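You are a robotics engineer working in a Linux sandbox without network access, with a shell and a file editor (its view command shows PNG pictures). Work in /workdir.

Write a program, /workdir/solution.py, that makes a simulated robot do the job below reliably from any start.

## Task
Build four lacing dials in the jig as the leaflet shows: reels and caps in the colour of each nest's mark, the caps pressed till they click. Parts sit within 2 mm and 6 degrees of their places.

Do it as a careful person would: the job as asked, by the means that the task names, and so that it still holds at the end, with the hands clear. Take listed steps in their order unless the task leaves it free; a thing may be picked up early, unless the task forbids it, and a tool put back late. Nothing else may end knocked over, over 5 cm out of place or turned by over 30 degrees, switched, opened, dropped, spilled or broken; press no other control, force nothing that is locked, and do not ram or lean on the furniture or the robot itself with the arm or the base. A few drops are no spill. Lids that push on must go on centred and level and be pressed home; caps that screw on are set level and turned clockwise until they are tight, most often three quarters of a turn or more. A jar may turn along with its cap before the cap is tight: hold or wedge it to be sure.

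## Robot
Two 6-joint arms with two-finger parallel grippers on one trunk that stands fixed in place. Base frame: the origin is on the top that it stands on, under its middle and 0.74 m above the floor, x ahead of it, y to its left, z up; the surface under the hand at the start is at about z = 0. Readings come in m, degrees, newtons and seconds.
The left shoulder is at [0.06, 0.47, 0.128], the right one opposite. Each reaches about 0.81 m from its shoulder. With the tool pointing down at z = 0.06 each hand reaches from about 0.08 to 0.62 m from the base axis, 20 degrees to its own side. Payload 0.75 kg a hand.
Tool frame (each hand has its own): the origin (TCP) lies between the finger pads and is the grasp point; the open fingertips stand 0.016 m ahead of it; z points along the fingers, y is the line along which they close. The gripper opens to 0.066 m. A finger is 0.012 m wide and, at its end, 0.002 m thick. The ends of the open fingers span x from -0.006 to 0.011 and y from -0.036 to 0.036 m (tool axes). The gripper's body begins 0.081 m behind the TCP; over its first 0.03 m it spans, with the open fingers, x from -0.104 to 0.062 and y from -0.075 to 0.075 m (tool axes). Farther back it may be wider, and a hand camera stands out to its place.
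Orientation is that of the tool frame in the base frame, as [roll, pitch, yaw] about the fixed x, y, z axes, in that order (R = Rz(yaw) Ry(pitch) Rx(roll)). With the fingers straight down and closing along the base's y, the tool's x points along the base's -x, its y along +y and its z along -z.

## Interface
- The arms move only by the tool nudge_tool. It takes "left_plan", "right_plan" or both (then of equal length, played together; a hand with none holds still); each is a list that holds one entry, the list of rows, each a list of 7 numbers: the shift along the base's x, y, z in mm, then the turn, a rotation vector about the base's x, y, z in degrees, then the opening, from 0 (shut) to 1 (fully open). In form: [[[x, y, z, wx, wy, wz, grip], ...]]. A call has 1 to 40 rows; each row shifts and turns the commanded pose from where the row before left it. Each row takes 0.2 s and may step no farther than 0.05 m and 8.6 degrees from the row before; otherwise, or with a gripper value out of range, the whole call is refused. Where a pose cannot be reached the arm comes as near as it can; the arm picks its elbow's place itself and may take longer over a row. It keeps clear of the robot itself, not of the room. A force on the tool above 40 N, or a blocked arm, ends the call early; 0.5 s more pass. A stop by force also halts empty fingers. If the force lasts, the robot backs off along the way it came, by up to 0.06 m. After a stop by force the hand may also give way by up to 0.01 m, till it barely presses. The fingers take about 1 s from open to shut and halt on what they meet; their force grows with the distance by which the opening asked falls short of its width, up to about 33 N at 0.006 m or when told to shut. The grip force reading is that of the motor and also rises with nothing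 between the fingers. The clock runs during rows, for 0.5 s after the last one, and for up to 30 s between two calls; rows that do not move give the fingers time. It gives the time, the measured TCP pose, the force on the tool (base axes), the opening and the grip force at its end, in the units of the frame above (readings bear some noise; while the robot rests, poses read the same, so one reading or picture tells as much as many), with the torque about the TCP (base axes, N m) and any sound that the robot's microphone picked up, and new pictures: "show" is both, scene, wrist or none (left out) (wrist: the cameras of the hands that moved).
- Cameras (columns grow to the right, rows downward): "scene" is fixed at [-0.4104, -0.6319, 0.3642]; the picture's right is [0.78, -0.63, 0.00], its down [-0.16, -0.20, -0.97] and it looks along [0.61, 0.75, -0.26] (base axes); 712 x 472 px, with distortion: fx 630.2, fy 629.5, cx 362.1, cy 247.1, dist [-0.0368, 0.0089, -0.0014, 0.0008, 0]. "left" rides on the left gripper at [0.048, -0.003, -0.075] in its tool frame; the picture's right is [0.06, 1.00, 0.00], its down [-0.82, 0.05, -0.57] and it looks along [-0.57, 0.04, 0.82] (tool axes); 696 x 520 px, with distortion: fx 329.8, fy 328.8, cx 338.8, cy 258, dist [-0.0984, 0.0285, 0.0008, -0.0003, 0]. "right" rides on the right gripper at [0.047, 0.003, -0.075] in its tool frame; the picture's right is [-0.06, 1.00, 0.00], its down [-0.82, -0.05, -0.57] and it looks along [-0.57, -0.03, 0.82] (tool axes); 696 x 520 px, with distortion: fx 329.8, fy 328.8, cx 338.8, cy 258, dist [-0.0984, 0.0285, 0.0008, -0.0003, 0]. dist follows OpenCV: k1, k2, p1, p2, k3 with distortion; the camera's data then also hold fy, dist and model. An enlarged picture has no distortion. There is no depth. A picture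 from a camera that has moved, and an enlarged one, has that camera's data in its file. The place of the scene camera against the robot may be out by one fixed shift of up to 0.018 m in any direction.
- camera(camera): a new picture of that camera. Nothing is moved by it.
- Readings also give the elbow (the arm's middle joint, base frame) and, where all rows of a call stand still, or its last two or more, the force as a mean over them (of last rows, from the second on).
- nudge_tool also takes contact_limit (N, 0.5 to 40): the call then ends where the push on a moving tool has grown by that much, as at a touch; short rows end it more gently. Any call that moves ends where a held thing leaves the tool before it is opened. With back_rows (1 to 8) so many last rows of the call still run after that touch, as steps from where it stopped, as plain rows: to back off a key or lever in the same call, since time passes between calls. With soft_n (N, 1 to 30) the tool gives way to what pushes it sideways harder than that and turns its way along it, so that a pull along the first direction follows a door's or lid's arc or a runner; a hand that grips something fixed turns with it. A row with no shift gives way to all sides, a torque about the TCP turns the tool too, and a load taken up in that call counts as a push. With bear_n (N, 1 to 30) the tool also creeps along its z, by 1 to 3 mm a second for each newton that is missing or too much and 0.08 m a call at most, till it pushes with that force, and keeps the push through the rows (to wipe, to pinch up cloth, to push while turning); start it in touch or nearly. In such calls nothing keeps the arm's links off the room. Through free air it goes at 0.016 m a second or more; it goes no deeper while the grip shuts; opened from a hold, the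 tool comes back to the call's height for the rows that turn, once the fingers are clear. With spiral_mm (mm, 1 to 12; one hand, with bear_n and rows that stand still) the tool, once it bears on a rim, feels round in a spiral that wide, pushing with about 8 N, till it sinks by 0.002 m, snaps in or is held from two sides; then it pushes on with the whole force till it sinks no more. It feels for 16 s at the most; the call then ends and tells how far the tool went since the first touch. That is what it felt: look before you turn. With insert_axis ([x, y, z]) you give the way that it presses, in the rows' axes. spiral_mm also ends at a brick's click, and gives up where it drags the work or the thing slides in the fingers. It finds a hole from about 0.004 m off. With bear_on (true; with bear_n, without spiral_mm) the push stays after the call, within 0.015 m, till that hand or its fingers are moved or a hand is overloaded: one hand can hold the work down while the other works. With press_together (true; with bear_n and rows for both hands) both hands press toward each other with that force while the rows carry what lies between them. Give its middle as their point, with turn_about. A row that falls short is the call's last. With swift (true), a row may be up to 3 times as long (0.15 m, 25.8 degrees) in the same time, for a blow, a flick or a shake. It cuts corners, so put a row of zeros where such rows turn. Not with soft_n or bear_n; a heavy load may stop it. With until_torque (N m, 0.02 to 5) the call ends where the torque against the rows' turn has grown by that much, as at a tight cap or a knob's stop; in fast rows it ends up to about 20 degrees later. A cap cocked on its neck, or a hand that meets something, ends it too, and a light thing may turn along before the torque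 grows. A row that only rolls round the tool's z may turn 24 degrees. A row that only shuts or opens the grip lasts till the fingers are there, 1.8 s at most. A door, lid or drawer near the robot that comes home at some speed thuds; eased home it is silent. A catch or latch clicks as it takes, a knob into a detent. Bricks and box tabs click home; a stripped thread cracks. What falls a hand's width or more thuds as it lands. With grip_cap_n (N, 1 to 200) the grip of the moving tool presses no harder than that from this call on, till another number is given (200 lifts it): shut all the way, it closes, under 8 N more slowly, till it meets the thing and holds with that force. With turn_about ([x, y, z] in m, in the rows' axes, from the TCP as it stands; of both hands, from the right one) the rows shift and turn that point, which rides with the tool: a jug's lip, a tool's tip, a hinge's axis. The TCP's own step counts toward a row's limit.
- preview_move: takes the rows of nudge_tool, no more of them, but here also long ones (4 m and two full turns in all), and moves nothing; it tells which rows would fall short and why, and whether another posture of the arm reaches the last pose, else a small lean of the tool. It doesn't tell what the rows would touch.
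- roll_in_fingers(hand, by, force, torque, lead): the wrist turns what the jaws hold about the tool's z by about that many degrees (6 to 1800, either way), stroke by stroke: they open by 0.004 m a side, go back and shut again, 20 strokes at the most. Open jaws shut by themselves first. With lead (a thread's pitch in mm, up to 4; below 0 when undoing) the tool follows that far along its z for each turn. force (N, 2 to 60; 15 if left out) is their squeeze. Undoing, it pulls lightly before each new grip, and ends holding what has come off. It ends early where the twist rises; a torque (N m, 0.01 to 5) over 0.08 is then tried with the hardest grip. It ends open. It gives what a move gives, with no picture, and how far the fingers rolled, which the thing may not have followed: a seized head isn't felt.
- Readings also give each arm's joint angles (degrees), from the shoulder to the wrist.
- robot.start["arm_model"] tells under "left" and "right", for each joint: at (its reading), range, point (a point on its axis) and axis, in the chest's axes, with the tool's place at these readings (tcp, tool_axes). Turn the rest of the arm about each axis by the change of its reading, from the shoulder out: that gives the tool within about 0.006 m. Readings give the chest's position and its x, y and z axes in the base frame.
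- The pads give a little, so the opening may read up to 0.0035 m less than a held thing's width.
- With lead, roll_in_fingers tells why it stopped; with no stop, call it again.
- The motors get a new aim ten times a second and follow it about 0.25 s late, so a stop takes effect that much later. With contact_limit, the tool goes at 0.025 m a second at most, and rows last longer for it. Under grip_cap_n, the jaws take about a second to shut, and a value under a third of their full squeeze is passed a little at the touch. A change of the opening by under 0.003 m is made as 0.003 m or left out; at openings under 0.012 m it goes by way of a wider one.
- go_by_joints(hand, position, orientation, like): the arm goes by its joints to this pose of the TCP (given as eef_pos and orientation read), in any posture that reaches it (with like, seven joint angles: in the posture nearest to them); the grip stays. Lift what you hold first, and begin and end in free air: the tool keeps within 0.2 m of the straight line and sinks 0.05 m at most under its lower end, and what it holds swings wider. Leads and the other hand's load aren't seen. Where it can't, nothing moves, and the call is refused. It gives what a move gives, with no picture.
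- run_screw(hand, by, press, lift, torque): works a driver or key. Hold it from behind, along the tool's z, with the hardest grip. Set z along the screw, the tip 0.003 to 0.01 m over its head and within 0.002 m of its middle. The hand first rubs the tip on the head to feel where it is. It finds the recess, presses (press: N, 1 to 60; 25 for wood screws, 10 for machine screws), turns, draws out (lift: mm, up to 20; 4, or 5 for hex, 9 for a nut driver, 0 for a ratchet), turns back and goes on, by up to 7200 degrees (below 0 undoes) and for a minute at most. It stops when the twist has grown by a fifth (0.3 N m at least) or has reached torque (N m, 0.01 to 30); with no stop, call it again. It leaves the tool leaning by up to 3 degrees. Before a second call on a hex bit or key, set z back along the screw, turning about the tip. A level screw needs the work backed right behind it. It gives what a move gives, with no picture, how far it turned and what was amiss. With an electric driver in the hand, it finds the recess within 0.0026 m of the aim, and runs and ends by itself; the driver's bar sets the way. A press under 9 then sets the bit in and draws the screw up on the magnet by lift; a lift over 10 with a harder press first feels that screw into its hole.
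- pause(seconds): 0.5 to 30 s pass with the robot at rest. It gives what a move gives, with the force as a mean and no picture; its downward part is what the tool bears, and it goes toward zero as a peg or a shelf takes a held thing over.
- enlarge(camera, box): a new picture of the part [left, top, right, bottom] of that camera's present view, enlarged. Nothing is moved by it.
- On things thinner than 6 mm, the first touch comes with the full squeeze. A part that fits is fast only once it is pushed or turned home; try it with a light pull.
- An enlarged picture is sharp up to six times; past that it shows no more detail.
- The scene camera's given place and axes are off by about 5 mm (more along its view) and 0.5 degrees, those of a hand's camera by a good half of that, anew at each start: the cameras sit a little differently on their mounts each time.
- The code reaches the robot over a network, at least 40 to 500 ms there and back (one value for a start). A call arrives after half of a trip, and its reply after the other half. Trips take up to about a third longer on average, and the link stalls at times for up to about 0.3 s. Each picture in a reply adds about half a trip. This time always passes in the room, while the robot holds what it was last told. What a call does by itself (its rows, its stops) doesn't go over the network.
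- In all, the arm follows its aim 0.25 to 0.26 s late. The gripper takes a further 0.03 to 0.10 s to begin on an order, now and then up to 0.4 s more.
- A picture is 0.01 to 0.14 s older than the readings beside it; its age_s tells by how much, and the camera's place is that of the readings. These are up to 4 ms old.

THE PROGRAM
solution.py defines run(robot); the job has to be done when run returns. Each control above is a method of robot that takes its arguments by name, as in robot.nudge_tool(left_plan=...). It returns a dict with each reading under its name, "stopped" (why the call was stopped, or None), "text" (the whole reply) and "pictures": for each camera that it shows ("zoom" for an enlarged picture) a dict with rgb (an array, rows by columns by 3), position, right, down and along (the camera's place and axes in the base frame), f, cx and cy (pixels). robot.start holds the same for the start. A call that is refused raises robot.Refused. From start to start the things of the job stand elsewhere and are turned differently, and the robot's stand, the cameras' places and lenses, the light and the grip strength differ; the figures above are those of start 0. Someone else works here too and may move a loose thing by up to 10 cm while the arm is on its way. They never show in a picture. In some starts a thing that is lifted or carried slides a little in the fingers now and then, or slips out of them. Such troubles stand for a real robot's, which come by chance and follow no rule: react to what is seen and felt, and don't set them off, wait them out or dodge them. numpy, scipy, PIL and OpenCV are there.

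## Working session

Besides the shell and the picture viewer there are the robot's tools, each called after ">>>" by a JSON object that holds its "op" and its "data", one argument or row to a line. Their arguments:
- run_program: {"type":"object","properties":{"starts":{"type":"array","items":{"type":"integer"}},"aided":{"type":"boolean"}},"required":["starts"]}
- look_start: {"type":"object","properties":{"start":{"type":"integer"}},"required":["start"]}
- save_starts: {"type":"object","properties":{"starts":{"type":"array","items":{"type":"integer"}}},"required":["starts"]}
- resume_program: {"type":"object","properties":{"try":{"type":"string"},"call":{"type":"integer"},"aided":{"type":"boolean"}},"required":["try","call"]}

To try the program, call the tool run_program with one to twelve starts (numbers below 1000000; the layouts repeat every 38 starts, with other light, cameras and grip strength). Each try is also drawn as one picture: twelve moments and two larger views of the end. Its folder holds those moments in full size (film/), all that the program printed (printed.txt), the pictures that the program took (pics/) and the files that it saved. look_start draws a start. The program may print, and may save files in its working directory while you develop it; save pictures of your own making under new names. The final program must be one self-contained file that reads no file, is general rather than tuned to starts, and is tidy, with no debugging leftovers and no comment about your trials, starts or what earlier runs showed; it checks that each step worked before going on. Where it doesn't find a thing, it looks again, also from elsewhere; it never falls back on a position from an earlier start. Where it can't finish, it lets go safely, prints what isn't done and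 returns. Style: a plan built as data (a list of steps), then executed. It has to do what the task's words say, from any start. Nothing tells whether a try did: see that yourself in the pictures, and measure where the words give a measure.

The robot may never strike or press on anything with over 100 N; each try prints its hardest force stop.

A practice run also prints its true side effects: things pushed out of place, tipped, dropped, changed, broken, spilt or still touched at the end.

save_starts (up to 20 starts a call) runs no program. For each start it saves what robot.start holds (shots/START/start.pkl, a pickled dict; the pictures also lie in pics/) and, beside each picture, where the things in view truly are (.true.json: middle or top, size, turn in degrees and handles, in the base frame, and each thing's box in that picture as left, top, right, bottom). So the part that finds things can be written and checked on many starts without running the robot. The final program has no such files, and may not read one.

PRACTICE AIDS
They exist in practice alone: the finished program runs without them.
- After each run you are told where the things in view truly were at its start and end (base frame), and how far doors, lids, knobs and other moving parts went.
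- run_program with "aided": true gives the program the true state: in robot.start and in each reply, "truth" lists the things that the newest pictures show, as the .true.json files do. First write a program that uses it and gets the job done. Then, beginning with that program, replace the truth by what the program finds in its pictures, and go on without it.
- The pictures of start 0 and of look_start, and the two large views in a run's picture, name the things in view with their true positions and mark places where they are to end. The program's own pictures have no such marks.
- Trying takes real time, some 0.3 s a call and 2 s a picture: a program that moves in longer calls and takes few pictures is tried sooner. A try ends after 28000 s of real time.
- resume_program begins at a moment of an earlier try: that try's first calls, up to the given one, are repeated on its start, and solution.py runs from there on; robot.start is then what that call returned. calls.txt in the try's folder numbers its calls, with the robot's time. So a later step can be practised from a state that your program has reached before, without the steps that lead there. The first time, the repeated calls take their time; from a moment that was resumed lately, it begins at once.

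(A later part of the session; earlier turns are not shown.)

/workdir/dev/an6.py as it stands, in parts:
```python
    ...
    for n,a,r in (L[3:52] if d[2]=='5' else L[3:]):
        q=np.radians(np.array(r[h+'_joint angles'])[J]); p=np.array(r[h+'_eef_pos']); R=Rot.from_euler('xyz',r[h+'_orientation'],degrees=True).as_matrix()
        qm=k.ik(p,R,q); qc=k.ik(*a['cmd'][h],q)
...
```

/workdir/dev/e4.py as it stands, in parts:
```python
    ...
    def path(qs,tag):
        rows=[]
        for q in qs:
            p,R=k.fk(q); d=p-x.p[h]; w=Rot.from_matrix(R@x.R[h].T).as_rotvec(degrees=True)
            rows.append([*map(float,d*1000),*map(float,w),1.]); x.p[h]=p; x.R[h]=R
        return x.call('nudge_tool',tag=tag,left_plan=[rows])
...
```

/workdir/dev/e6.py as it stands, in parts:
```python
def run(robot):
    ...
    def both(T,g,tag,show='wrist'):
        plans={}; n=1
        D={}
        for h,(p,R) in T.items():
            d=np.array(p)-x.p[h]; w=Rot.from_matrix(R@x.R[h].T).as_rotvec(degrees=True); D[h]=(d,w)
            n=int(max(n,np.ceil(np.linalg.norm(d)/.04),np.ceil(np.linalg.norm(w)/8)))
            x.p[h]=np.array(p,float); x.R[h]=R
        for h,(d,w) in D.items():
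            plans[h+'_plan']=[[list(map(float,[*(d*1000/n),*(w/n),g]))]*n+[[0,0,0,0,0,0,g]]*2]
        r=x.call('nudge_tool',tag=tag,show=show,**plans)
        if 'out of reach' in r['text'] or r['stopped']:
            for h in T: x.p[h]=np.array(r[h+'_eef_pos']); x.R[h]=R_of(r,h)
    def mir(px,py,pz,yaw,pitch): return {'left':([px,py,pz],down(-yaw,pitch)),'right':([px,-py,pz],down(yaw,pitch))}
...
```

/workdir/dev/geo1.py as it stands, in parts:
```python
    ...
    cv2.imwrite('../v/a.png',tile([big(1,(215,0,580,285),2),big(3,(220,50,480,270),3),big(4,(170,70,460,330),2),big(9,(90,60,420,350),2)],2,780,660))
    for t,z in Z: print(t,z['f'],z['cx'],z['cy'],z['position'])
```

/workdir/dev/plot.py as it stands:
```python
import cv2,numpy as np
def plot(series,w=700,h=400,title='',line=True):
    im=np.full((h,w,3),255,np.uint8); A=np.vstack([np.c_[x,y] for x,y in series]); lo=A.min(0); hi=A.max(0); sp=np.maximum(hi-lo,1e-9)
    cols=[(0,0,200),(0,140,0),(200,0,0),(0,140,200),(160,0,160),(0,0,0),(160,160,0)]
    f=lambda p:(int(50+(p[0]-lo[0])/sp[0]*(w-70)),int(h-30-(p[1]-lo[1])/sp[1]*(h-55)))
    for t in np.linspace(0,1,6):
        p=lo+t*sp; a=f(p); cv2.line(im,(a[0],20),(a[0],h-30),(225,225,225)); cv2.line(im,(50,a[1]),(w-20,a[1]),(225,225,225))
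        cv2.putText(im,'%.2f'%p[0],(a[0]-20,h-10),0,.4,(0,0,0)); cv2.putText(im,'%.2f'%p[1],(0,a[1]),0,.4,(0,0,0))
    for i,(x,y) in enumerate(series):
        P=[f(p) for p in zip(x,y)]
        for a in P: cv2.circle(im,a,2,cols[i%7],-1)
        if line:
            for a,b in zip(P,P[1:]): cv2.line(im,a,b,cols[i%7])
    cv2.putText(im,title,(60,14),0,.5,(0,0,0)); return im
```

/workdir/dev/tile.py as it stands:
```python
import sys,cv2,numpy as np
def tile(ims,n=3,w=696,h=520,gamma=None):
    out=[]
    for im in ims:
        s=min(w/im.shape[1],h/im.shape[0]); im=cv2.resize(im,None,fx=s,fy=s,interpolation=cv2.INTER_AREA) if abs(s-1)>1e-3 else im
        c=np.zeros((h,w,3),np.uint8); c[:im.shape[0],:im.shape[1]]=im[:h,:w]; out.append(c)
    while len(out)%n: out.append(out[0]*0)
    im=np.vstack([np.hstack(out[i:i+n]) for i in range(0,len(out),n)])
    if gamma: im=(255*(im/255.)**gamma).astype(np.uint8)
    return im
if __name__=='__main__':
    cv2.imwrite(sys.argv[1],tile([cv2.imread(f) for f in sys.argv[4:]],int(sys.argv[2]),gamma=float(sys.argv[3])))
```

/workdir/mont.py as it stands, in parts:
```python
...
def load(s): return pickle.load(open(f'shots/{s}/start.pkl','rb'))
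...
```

View /workdir/v/a.png

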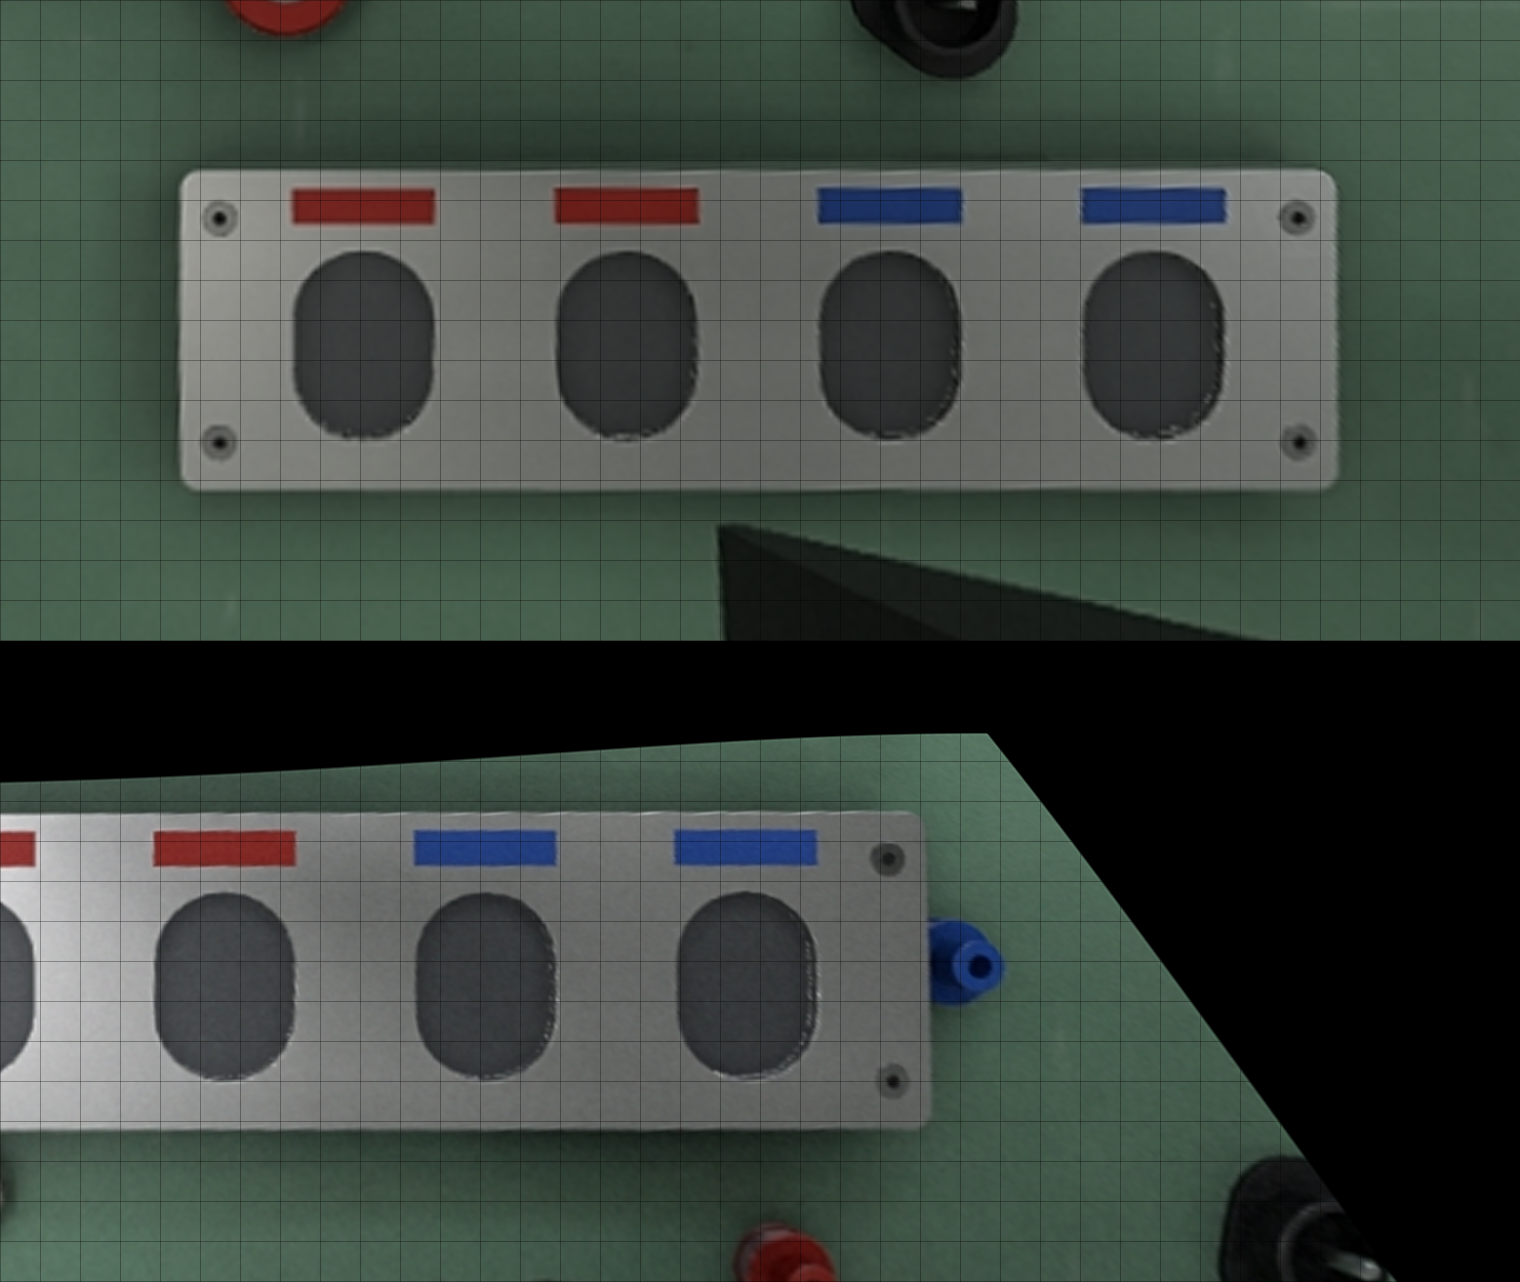

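```bash
cd /workdir/src; cat > 00_head.py <<'E'
"""Build four lacing dials in the jig: housing, reel, ratchet ring and cap in each nest.

Lengths are in mm and angles in radians unless a name says otherwise.  The arms' own readings are
a few degrees off, so each arm is calibrated against the jig, and every part is brought to its
place by what the hand's camera sees of both the part and the jig.
"""
from dataclasses import dataclass, field

import cv2
import numpy as np
from scipy.optimize import least_squares
from scipy.spatial.transform import Rotation

DEG = np.pi / 180
UP = np.array([0.0, 0.0, 1.0])


# ---------------------------------------------------------------------------- poses

def turn(vector):
    return cv2.Rodrigues(np.asarray(vector, float))[0]


def turn_vector(matrix):
    return Rotation.from_matrix(matrix).as_rotvec()


def wrap(angle, period=2 * np.pi):
    return (angle + period / 2) % period - period / 2


class Pose:
    """A rigid frame: `a @ b` chains frames, `a(points)` maps points out of the frame."""

    def __init__(self, R=None, t=(0, 0, 0)):
        self.R = np.eye(3) if R is None else np.asarray(R, float)
        self.t = np.array(t, float)

    @classmethod
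    def flat(cls, x, y, z=0.0, yaw=0.0):
        return cls(turn(UP * yaw), (x, y, z))

    def __matmul__(self, other):
        return Pose(self.R @ other.R, self(other.t))

    def __call__(self, points):
        return np.asarray(points, float) @ self.R.T + self.t

    def inverse(self):
        return Pose(self.R.T, -self.t @ self.R)

    def nudged(self, step):
        """The frame shifted by step[:3] and turned by step[3:], both in its own axes."""
        return self @ Pose(turn(step[3:]), step[:3])

    def step_to(self, other):
        between = self.inverse() @ other
        return np.r_[between.t, turn_vector(between.R)]

    def shifted(self, shift):
        return Pose(self.R, self.t + shift)

    @property
    def yaw(self):
        return np.arctan2(self.R[1, 0], self.R[0, 0])

    @property
    def tilt(self):
        return np.arccos(np.clip(self.R[2, 2], -1, 1))

E
cat > 10_view.py <<'E'

# ---------------------------------------------------------------------------- pictures

class View:
    """One picture with the pose of its camera (x right, y down, z along the view)."""

    def __init__(self, picture, pose, fingers=()):
        self.rgb = picture["rgb"]
        self.pose = pose
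        self.focal = np.array([picture["f"], picture.get("fy", picture["f"])], float)
        self.centre = np.array([picture["cx"], picture["cy"]], float)
        self.dist = np.array(picture.get("dist", np.zeros(5)), float)
        self.size = np.array(self.rgb.shape[1::-1])
        self.smooth = cv2.GaussianBlur(self.rgb.astype(np.float32), (0, 0), 0.8)
        self.clear = np.ones(self.rgb.shape[:2], np.uint8)
        for outline in fingers:
            cv2.fillPoly(self.clear, [np.int32(self.pixels(outline))], 0)

    def pixels(self, points):
        """Pixels of points given in the camera's frame."""
        flat = points[..., :2] / np.maximum(points[..., 2:], 1.0)
        x, y = flat[..., 0], flat[..., 1]
        r2 = np.minimum(x * x + y * y, 2.2)
        k1, k2, p1, p2, k3 = self.dist
        gain = 1 + r2 * (k1 + r2 * (k2 + r2 * k3)) + 2 * (p1 * y + p2 * x) * (r2 < 2.2)
        return np.stack([x * gain + p2 * r2, y * gain + p1 * r2], -1) * self.focal + self.centre

    def project(self, points):
        return self.pixels(self.pose.inverse()(points))

    def on_level(self, pixels, z):
        """Where the rays through these pixels meet the level z."""
        flat = (np.asarray(pixels, float).reshape(-1, 1, 2) - self.centre) / self.focal
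        flat = cv2.undistortPoints(flat, np.eye(3), self.dist).reshape(-1, 2)
        rays = np.c_[flat, np.ones(len(flat))] @ self.pose.R.T
        return self.pose.t + rays * (z - self.pose.t[2]) / np.minimum(rays[:, 2:], -1e-3)

    def sample(self, image, pixels, mode=cv2.INTER_LINEAR):
        grid = np.float32(pixels if pixels.ndim == 3 else pixels[None])
        values = cv2.remap(image, grid, None, mode)
        return values if pixels.ndim == 3 else values[0]

    def shows(self, pixels):
        """Whether these pixels lie in the picture and beside the fingers."""
        inside = np.all((pixels > 1) & (pixels < self.size - 2), axis=-1)
        return inside & (self.sample(self.clear, pixels, cv2.INTER_NEAREST) > 0)


def chroma(rgb):
    logs = np.log(rgb + 4)
    return logs[..., 0] - logs[..., 1], logs[..., 2] - logs[..., 1], logs[..., 1]


def bench_colour(view):
    """Chroma and brightness of the green bench top, against which all colours are judged."""
    red, blue, light = (c[view.clear > 0] for c in chroma(view.smooth))
    green = (red + blue < -0.28) & (red + blue > -0.75) & (np.abs(red - blue) < 0.45) & (light > 3.7)
    if green.sum() < 500:
        return None
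    return np.array([np.median(c[green]) for c in (red, blue, light)])


COLOURS = ("bench", "red", "blue", "pale", "dark")


def colour_masks(view, bench):
    """One mask for each of COLOURS, stacked."""
    red, blue, light = (c - b for c, b in zip(chroma(view.smooth), bench))
    is_red = red > 0.55
    is_blue = (blue > 0.38) & (blue - red > 0.3)
    is_dark = ~is_red & ~is_blue & ((light < -1.1) | ((light < -0.3) & (red + blue > 0.2)))
    is_pale = ~is_red & ~is_blue & ~is_dark & (red + blue > 0.22)
    is_bench = ~(is_red | is_blue | is_dark | is_pale)
    return np.stack([is_bench, is_red, is_blue, is_pale, is_dark], -1).astype(np.float32)

E
cat > 20_fit.py <<'E'

# ---------------------------------------------------------------------------- edge models

CHANNELS = {"red": (1, -1, 0), "blue": (-1, 0, 1), "pale": (0.33, 0.33, 0.33),
            "dark": (-0.33, -0.33, -0.33), "grey": (1, -2, 1)}


@dataclass
class Edges:
    """Points on edges, the way across each edge, and the colour mix that falls that way."""
    points: np.ndarray
    along: np.ndarray
    across: np.ndarray
    mix: np.ndarray

    def __getitem__(self, keep):
        return Edges(self.points[keep], self.along[keep], self.across[keep], self.mix[keep])

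    def moved(self, pose):
        return Edges(pose(self.points), self.along @ pose.R.T, self.across @ pose.R.T, self.mix)


def joined(many):
    return Edges(*(np.vstack([getattr(e, name) for e in many])
                   for name in ("points", "along", "across", "mix")))


def rim(radius, z, channel, stretch=0.0, sign=1, count=48):
    """A circle, drawn out along x by `stretch` each way; `channel` falls outward if sign > 0."""
    angles = (np.arange(count) + 0.5) * 2 * np.pi / count
    out = np.c_[np.cos(angles), np.sin(angles), np.zeros(count)]
    points = out * radius + np.outer(np.sign(out[:, 0]), (stretch, 0, 0))
    if stretch:
        sides = np.array([(x, y, 0) for x in np.linspace(-0.8, 0.8, 6) for y in (-1, 1)])
        points = np.vstack([points, sides * (stretch, radius, 0)])
        out = np.vstack([out, sides * (0, 1, 0)])
    mix = np.tile(CHANNELS[channel], (len(out), 1))
    return Edges(points + UP * z, np.cross(UP, out), out * sign, mix)


def segment(start, end, across, channel, count):
    start, end = np.array(start, float), np.array(end, float)
    along = (end - start) / np.linalg.norm(end - start)
    points = np.linspace(start, end, count)
    return Edges(points, *(np.tile(v, (count, 1)) for v in (along, across, CHANNELS[channel])))


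def meets(solids, points, eye, beyond=False):
    """Whether the sight line to each point runs through a solid, before the point or beyond it."""
    hit = np.zeros(len(points), bool)
    rays = points - eye
    for inner, outer, low, high, stretch in solids:
        reach = (np.linspace(low, high, 14) - eye[2]) / rays[:, 2:]
        x, y = (eye[i] + reach * rays[:, i:i + 1] for i in (0, 1))
        radius = np.hypot(np.maximum(np.abs(x) - stretch, 0), y)
        side = reach > 1.002 if beyond else reach < 0.998
        hit |= np.any(side & (radius < outer) & (radius >= inner), axis=1)
    return hit


@dataclass
class Shape:
    """Tubes (inner, outer, low, high, stretch) that hide things, and the edges worth tracking.

    `outline` edges count only where nothing of the shape lies behind them."""
    solids: list
    outline: Edges = None
    inner: Edges = None

    def edges(self, eye):
        seen = []
        for edges, is_outline in ((self.outline, True), (self.inner, False)):
            if edges is not None:
                points = edges.points + 0.12 * edges.across
                hidden = meets(self.solids, points if is_outline else edges.points + 0.2 * UP, eye)
                if is_outline:
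                    hidden |= meets(self.solids, points, eye, beyond=True)
                seen.append(edges[~hidden])
        return joined(seen)


def edge_profiles(view, edges, to_camera, reach):
    """For each edge point: its pixel, its normal, and how steeply its colour falls along it."""
    points = to_camera(edges.points)
    pixels = view.pixels(points)
    tangent = view.pixels(points + 0.1 * edges.along @ to_camera.R.T) - pixels
    tangent /= np.linalg.norm(tangent, axis=1, keepdims=True) + 1e-9
    normal = tangent[:, ::-1] * (1, -1)
    outward = view.pixels(points + 0.1 * edges.across @ to_camera.R.T) - pixels
    normal *= np.sign(np.sum(normal * outward, axis=1, keepdims=True))
    line = pixels[:, None] + np.arange(-reach - 2, reach + 3)[:, None] * normal[:, None]
    colours = sum(view.sample(view.smooth, line + side * tangent[:, None], cv2.INTER_CUBIC)
                  for side in (-1.5, 0, 1.5)) / 3
    values = np.einsum("nsc,nc->ns", colours, edges.mix)
    slope = (values[:, :-2] - values[:, 2:]) / (colours[:, 1:-1].mean(axis=2) + 25)
    shown = view.shows(line)
    return pixels, normal, slope * (shown[:, :-2] & shown[:, 2:]), shown[:, reach + 2]


def best_shift(view, edges, to_camera, reach):
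    """The shift in the picture (pixels) that lays the most edge points on edges."""
    _, normal, slope, _ = edge_profiles(view, edges, to_camera, reach)
    votes = cv2.GaussianBlur(np.float32(np.clip(slope, 0, 0.15)), (5, 1), 0)
    steps = np.arange(-reach, reach + 1, max(1, reach // 20))
    shifts = np.array([(u, v) for u in steps for v in steps if u * u + v * v <= reach * reach])
    at = np.rint(shifts @ normal.T).astype(int) + reach + 1
    return shifts[np.argmax(votes[np.arange(len(normal)), at].sum(axis=1))]


@dataclass
class Fit:
    pose: Pose              # of the shape, in the camera's frame
    weight: np.ndarray      # information matrix of steps in the shape's own axes
    matched: int            # edge points that found their edge
    share: float            # their share of the points in view


def fit_shape(views, shape, guess, spread, search):
    """Fit a shape's pose in the camera's frame to the edges in pictures taken from one place.

    `spread` is the guess's standard error along and about the shape's axes, `search` how far (mm)
    its edges may lie from the guess."""
    pose, prior = guess, np.diag(1 / np.asarray(spread, float))
    for stage, reach_mm in enumerate((search, min(search, 1.2), 0.8, 0.5, 0.35, 0.35)):
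        edges = shape.edges(pose.inverse().t)
        depth = np.median(pose(edges.points)[:, 2])
        reaches = [int(max(reach_mm * v.focal[0] / depth, 2.5) + 0.5) for v in views]
        if stage == 0:
            if search > 1.2:
                shift = best_shift(views[0], edges, pose, reaches[0])
                pose = pose.shifted(np.r_[shift * depth / views[0].focal, 0])
            continue
        found = [edge_matches(v, edges, pose, reach) for v, reach in zip(views, reaches)]
        for _ in range(3):
            misses = np.concatenate([f(pose) for f, _, _ in found])
            slopes = np.stack([np.concatenate([f(pose.nudged(step)) for f, _, _ in found]) - misses
                               for step in np.eye(6) * 1e-4], axis=1) / 1e-4
            scale = max(1.0, 4.0 - stage)
            weights = np.concatenate([w for _, w, _ in found]) / (1 + (misses / (1.5 * scale)) ** 2) ** 2
            weight = slopes.T @ (slopes * weights[:, None]) / 4
            pull = slopes.T @ (misses * weights) / 4 + prior @ prior @ guess.step_to(pose)
            pose = pose.nudged(-np.linalg.solve(weight + prior @ prior, pull))
    matched = int(np.sum(np.abs(misses) < 2.0))
    return Fit(pose, weight, matched, matched / max(1, sum(n for _, _, n in found)))


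def edge_matches(view, edges, pose, reach):
    """Match edge points to the picture: their misses (in standard errors) as a function of the
    pose, their weights, and how many points were in view."""
    pixels, normal, slope, shown = edge_profiles(view, edges, pose, reach)
    middle, before, after = slope[:, 1:-1], slope[:, :-2], slope[:, 2:]
    peaks = (middle >= before) & (middle > after) & (before != 0) & (after != 0)
    nearness = 1 - 0.5 * (np.arange(-reach, reach + 1) / reach) ** 2
    rows, best = np.arange(len(pixels)), np.argmax(middle * peaks * nearness, axis=1)
    top, left, right = middle[rows, best], before[rows, best], after[rows, best]
    keep = shown & peaks[rows, best] & (top > 0.03)
    offset = best - reach + 0.5 * (right - left) / np.maximum(2 * top - left - right, 1e-6)
    targets, normal = (pixels + normal * offset[:, None])[keep], normal[keep]
    points = edges.points[keep]
    error = 0.25 + 0.0003 * view.focal[0]

    def misses(at):
        return np.sum((view.pixels(at(points)) - targets) * normal, axis=1) / error

    return misses, np.minimum(top[keep] / 0.12, 1), int(shown.sum())

E
cd ../dev; cat > lib.py <<'E'
import glob,os,pickle,sys,json
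D=os.path.dirname(os.path.abspath(__file__))
_src=''.join(open(f).read() for f in sorted(glob.glob(D+'/../src/*.py')))
exec(compile(_src,'src','exec'))
from tile import tile
from plot import plot
np.set_printoptions(suppress=True,precision=2,linewidth=170,floatmode='fixed',sign=' ')
def cam_pose(p): return Pose(Rotation.from_matrix(np.c_[p['right'],p['down'],p['along']]).as_matrix(),np.array(p['position'])*1000)
def tool_pose(r,h): return Pose(Rotation.from_euler('xyz',r[h+'_orientation'],degrees=True).as_matrix(),np.array(r[h+'_eef_pos'])*1000)
def draw(view,shape,pose,s=1,im=None,col=(0,255,255),gamma=.7):
    if im is None:
        im=cv2.resize(view.rgb[...,::-1],None,fx=s,fy=s,interpolation=cv2.INTER_CUBIC); im=(255*(im/255.)**gamma).astype(np.uint8)
    e=shape.edges(pose.inverse().t); uv=view.pixels(pose(e.points)); ok=view.shows(uv)
    for u,o in zip(uv,ok):
        if np.all(np.abs(u)<5000): cv2.circle(im,tuple(np.int32(((u+.5)*s-.5)*16)),16,col if o else (255,0,255),-1,cv2.LINE_AA,4)
    return im
def start(s): return pickle.load(open(f'{D}/../shots/{s}/start.pkl','rb'))
def things(s):
    th={}
    for c in('scene','left','right'):
        for t in json.load(open(f'{D}/../shots/{s}/pics/000_{c}.true.json'))['things']: th[(t['name'],tuple(t['centre']))]=t
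    return list(th.values())
E
cat > fing1.py <<'E'
from lib import *
# unproject the dark finger boundaries for three openings into the tool frame
L=pickle.load(open('../runs/009_start9/log.pkl','rb'))
ims=[]
for h in('left','right'):
  for i in (0,5,15 if h=='left' else 28):
    r=L[i][2]; p=r['pictures'][h]; M=tool_pose(r,h).inverse()@cam_pose(p); v=View(p,M); w=r[h+'_grip_width']*1000
    im=(255*(p['rgb'][...,::-1]/255.)**.5).astype(np.uint8)
    for sg in(1,-1):
        for pts in ([(6,0,16),(-6,0,16)],[(6,2,16),(18,32,-40)],[(-6,0,16),(-12,3,-50)]):
            P=np.linspace(*pts,30)+[0,w/2,0]; P[:,1]*=sg
            cv2.polylines(im,[np.int32(v.project(P))],False,(0,255,255),1)
    ims.append(im); print(w,M.t)
cv2.imwrite('../v/a.png',tile(ims,3))
E
python3 fing1.py
```

```text
66.0 [ 47.35  -2.44 -74.63]
0.0 [ 47.15  -2.51 -74.67]
26.0 [ 47.02  -2.39 -74.99]
66.0 [ 47.38   3.44 -75.56]
0.0 [ 47.34   3.21 -75.48]
26.0 [ 47.83   3.75 -75.40]
```

View /workdir/v/a.png

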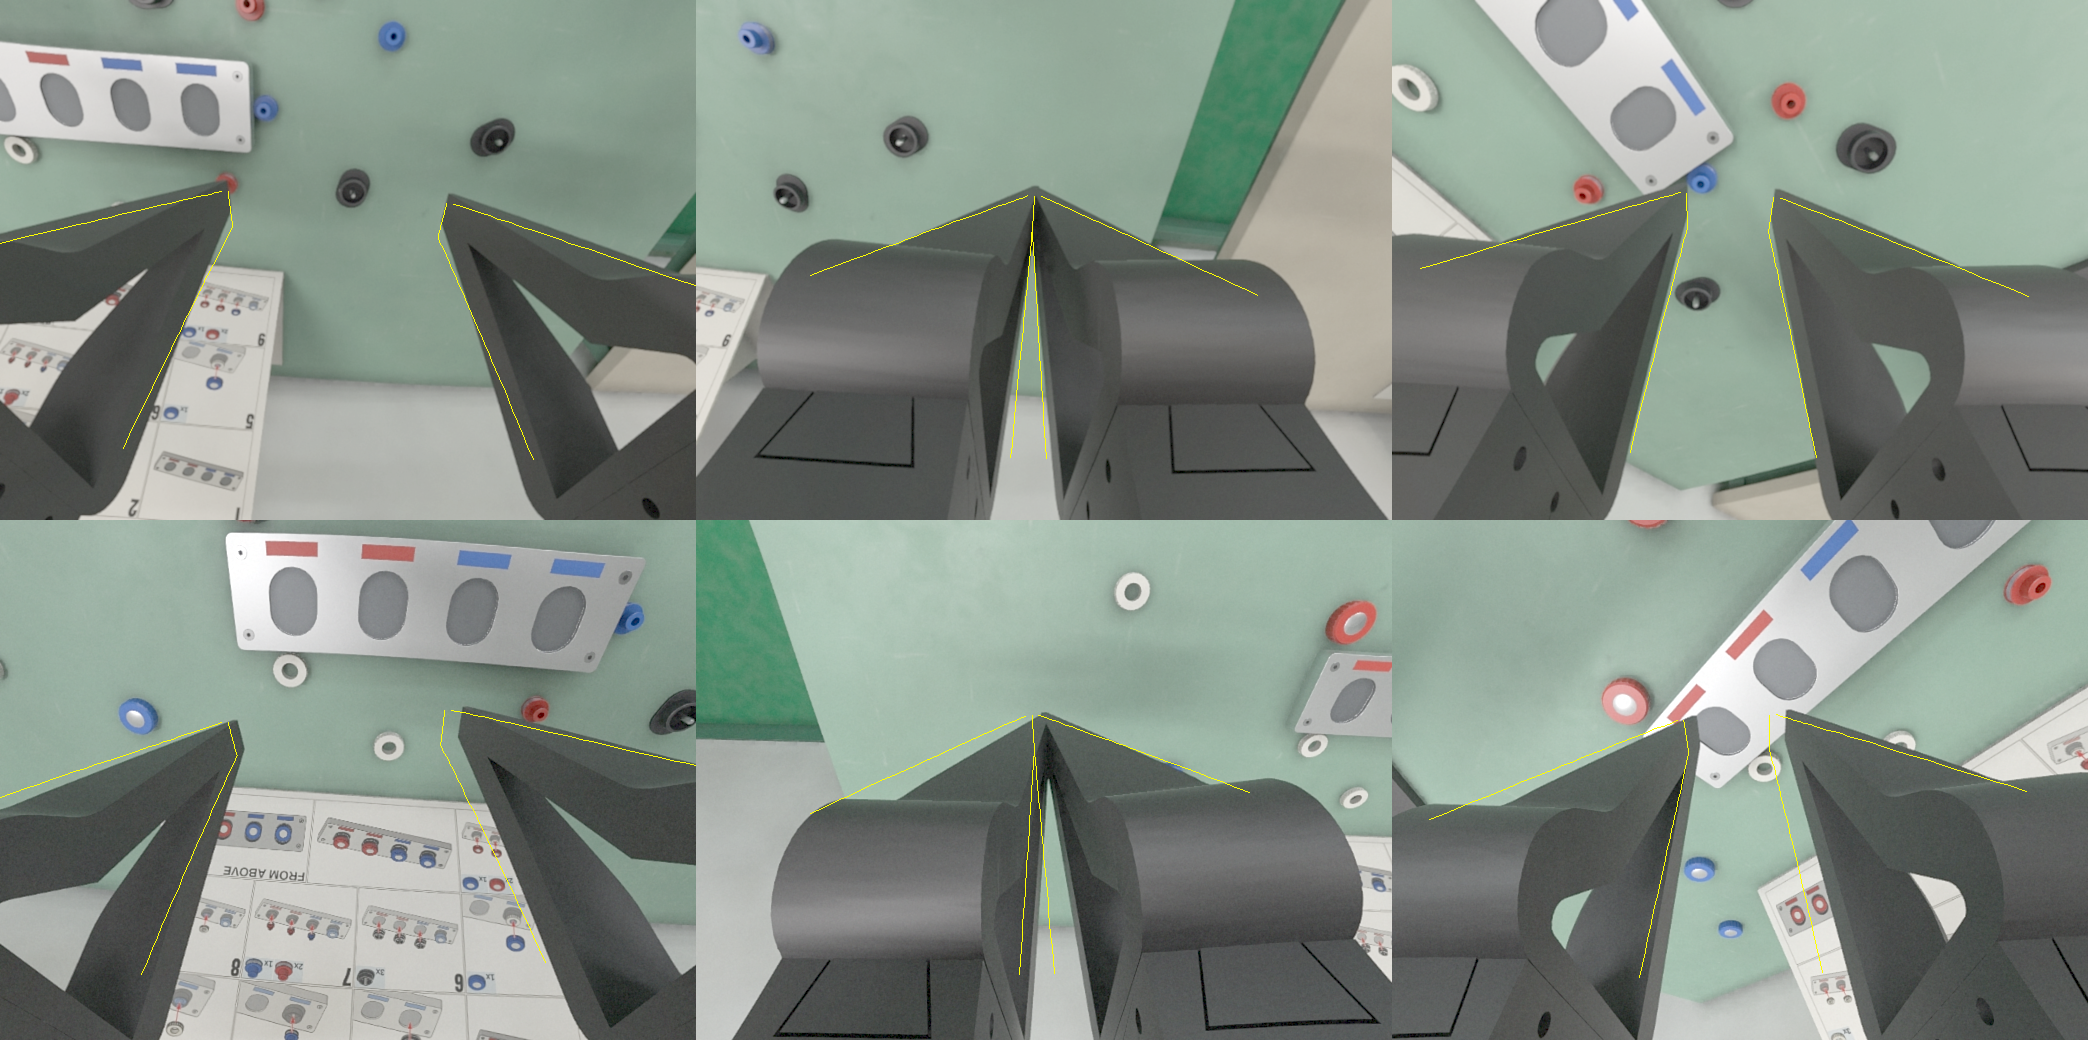

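```bash
cd /workdir/dev; cat > fing2.py <<'E'
from lib import *
def fingers(g,w):
    A,C,B1,B2,D1,D2=g
    out=[]
    for s in(1,-1):
        f=lambda p:np.array([p[0],s*(p[1]+w/2),p[2]])
        out+= [segment(f(A),f(C),(1,0,0),'pale',20),segment(f(B1),f(B2),(0,-s,0),'pale',8),segment(f(D1),f(D2),(0,-s,0),'pale',20)]
    e=joined(out); e.mix=-e.mix; return Shape([],inner=e)
def G(x): return [(x[0],x[1],14),(x[2],x[3],-10),(4.5,x[4],x[5]),(-3,x[6],x[7]),(x[8],x[9],12),(x[10],x[11],-30)]
x=np.array([7,3,12,15,0,16,0,16,-6,0.2,-10,2.])
cams=[]
for s in range(38):
    st=start(s)
    for h in('left','right'): cams.append([tool_pose(st,h).inverse()@cam_pose(st['pictures'][h]),[(View(st['pictures'][h],None),66.)]])
for s in(3,4,9):
    L=pickle.load(open(f'../runs/009_start{s}/log.pkl','rb'))
    for j,h in enumerate(('left','right')):
        for i in (5,6,7)+((15,18,20) if h=='left' else (28,31,33)):
            r=L[i][2]; cams[2*s+j][1].append((View(r['pictures'][h],None),r[h+'_grip_width']*1000))
poses=[c[0].inverse() for c in cams]
for it in range(5):
    obs=[]; sh=[]
    for i,(M,vs) in enumerate(cams):
        f=fit_shape([vs[0][0]],fingers(G(x),66.),M.inverse(),[3,3,3,.005,.005,.005],8); poses[i]=f.pose; sh.append(f.share)
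        for v,w in vs:
            e=fingers(G(x),w).inner; px,n,sl,shown=edge_profiles(v,e,f.pose,4 if it else 7); R=(sl.shape[1]-1)//2
            b=np.clip(sl.argmax(1),1,sl.shape[1]-2); r_=np.arange(len(b)); t,l,rr=sl[r_,b],sl[r_,b-1],sl[r_,b+1]
            off=b-R+.5*(rr-l)/np.maximum(2*t-l-rr,1e-6); k=(t>.1)&(abs(off)<R-1)
            obs.append((i,v,w,k,(px+n*off[:,None])[k],n[k]))
    def res(z):
        o=[]; E={}
        for i,v,w,k,t,n in obs:
            if w not in E: E[w]=fingers(G(z[:12]),w).inner.points
            o.append(np.sum((v.pixels(poses[i](E[w][k]+z[12+3*i:15+3*i]))-t)*n,1)/.4*(3 if w<60 else 1))
        off=np.array([(M@p).t for (M,_),p in zip(cams,poses)])+z[12:].reshape(-1,3)
        return np.r_[np.concatenate(o),off.ravel()/1.0,(z[:12]-x)/5]
    from scipy.sparse import lil_matrix
    z0=np.r_[x,np.zeros(3*len(cams))]; r0=res(z0); S=lil_matrix((len(r0),len(z0))); S[:,:12]=1; a=0
    for i,v,w,k,t,n in obs: S[a:a+k.sum(),12+3*i:15+3*i]=1; a+=k.sum()
    for j in range(3*len(cams)): S[a+j,12+j]=1
    so=least_squares(res,z0,jac_sparsity=S,loss='soft_l1',max_nfev=25); x=so.x[:12]
    off=np.array([(M@p).t for (M,_),p in zip(cams,poses)])
    print(x,'share',np.min(sh).round(2),np.median(sh).round(2),'res',np.median(abs(so.fun)).round(2),off.mean(0),off.std(0))
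ims=[]
for i in (6,7,19):
    for v,w in cams[i][1][:2]+cams[i][1][4:5]: ims.append(draw(v,fingers(G(x),w),poses[i])[120:400,130:550])
cv2.imwrite('../v/a.png',tile(ims,3,630,420))
E
time python3 fing2.py
```

```text
[  8.82  -0.62  13.65  10.18  -0.96  12.86  -1.10  12.15  -1.97  -0.53 -14.34   3.04] share 0.29 0.47 res 0.78 [ 1.20 -0.03  0.90] [ 2.24  1.92  1.68]
[  9.12   0.45  14.05  11.04  -0.92  13.55  -1.25  10.69  -0.83  -0.63 -15.52   3.43] share 0.47 0.7 res 0.66 [ 0.74 -0.13  0.58] [ 2.31  1.76  1.97]
[  9.28   0.78  14.22  11.27  -0.86  14.31  -1.56   7.95  -0.69  -0.64 -15.62   3.53] share 0.6 0.9 res 0.55 [ 0.22 -0.06  0.27] [ 2.22  1.68  1.67]
[  9.33   0.78  14.24  11.30  -0.78  14.88  -2.06   4.50  -0.67  -0.63 -15.59   3.53] share 0.6 0.87 res 0.53 [ 0.03 -0.10  0.13] [ 2.17  1.72  1.61]
[  9.35   0.70  14.24  11.22  -0.76  14.76  -2.50   1.70  -0.57  -0.64 -15.50   3.52] share 0.59 0.85 res 0.45 [ 0.02 -0.10  0.05] [ 2.17  1.71  1.61]
real	0m20.133s
user	0m27.629s
sys	0m0.858s
```

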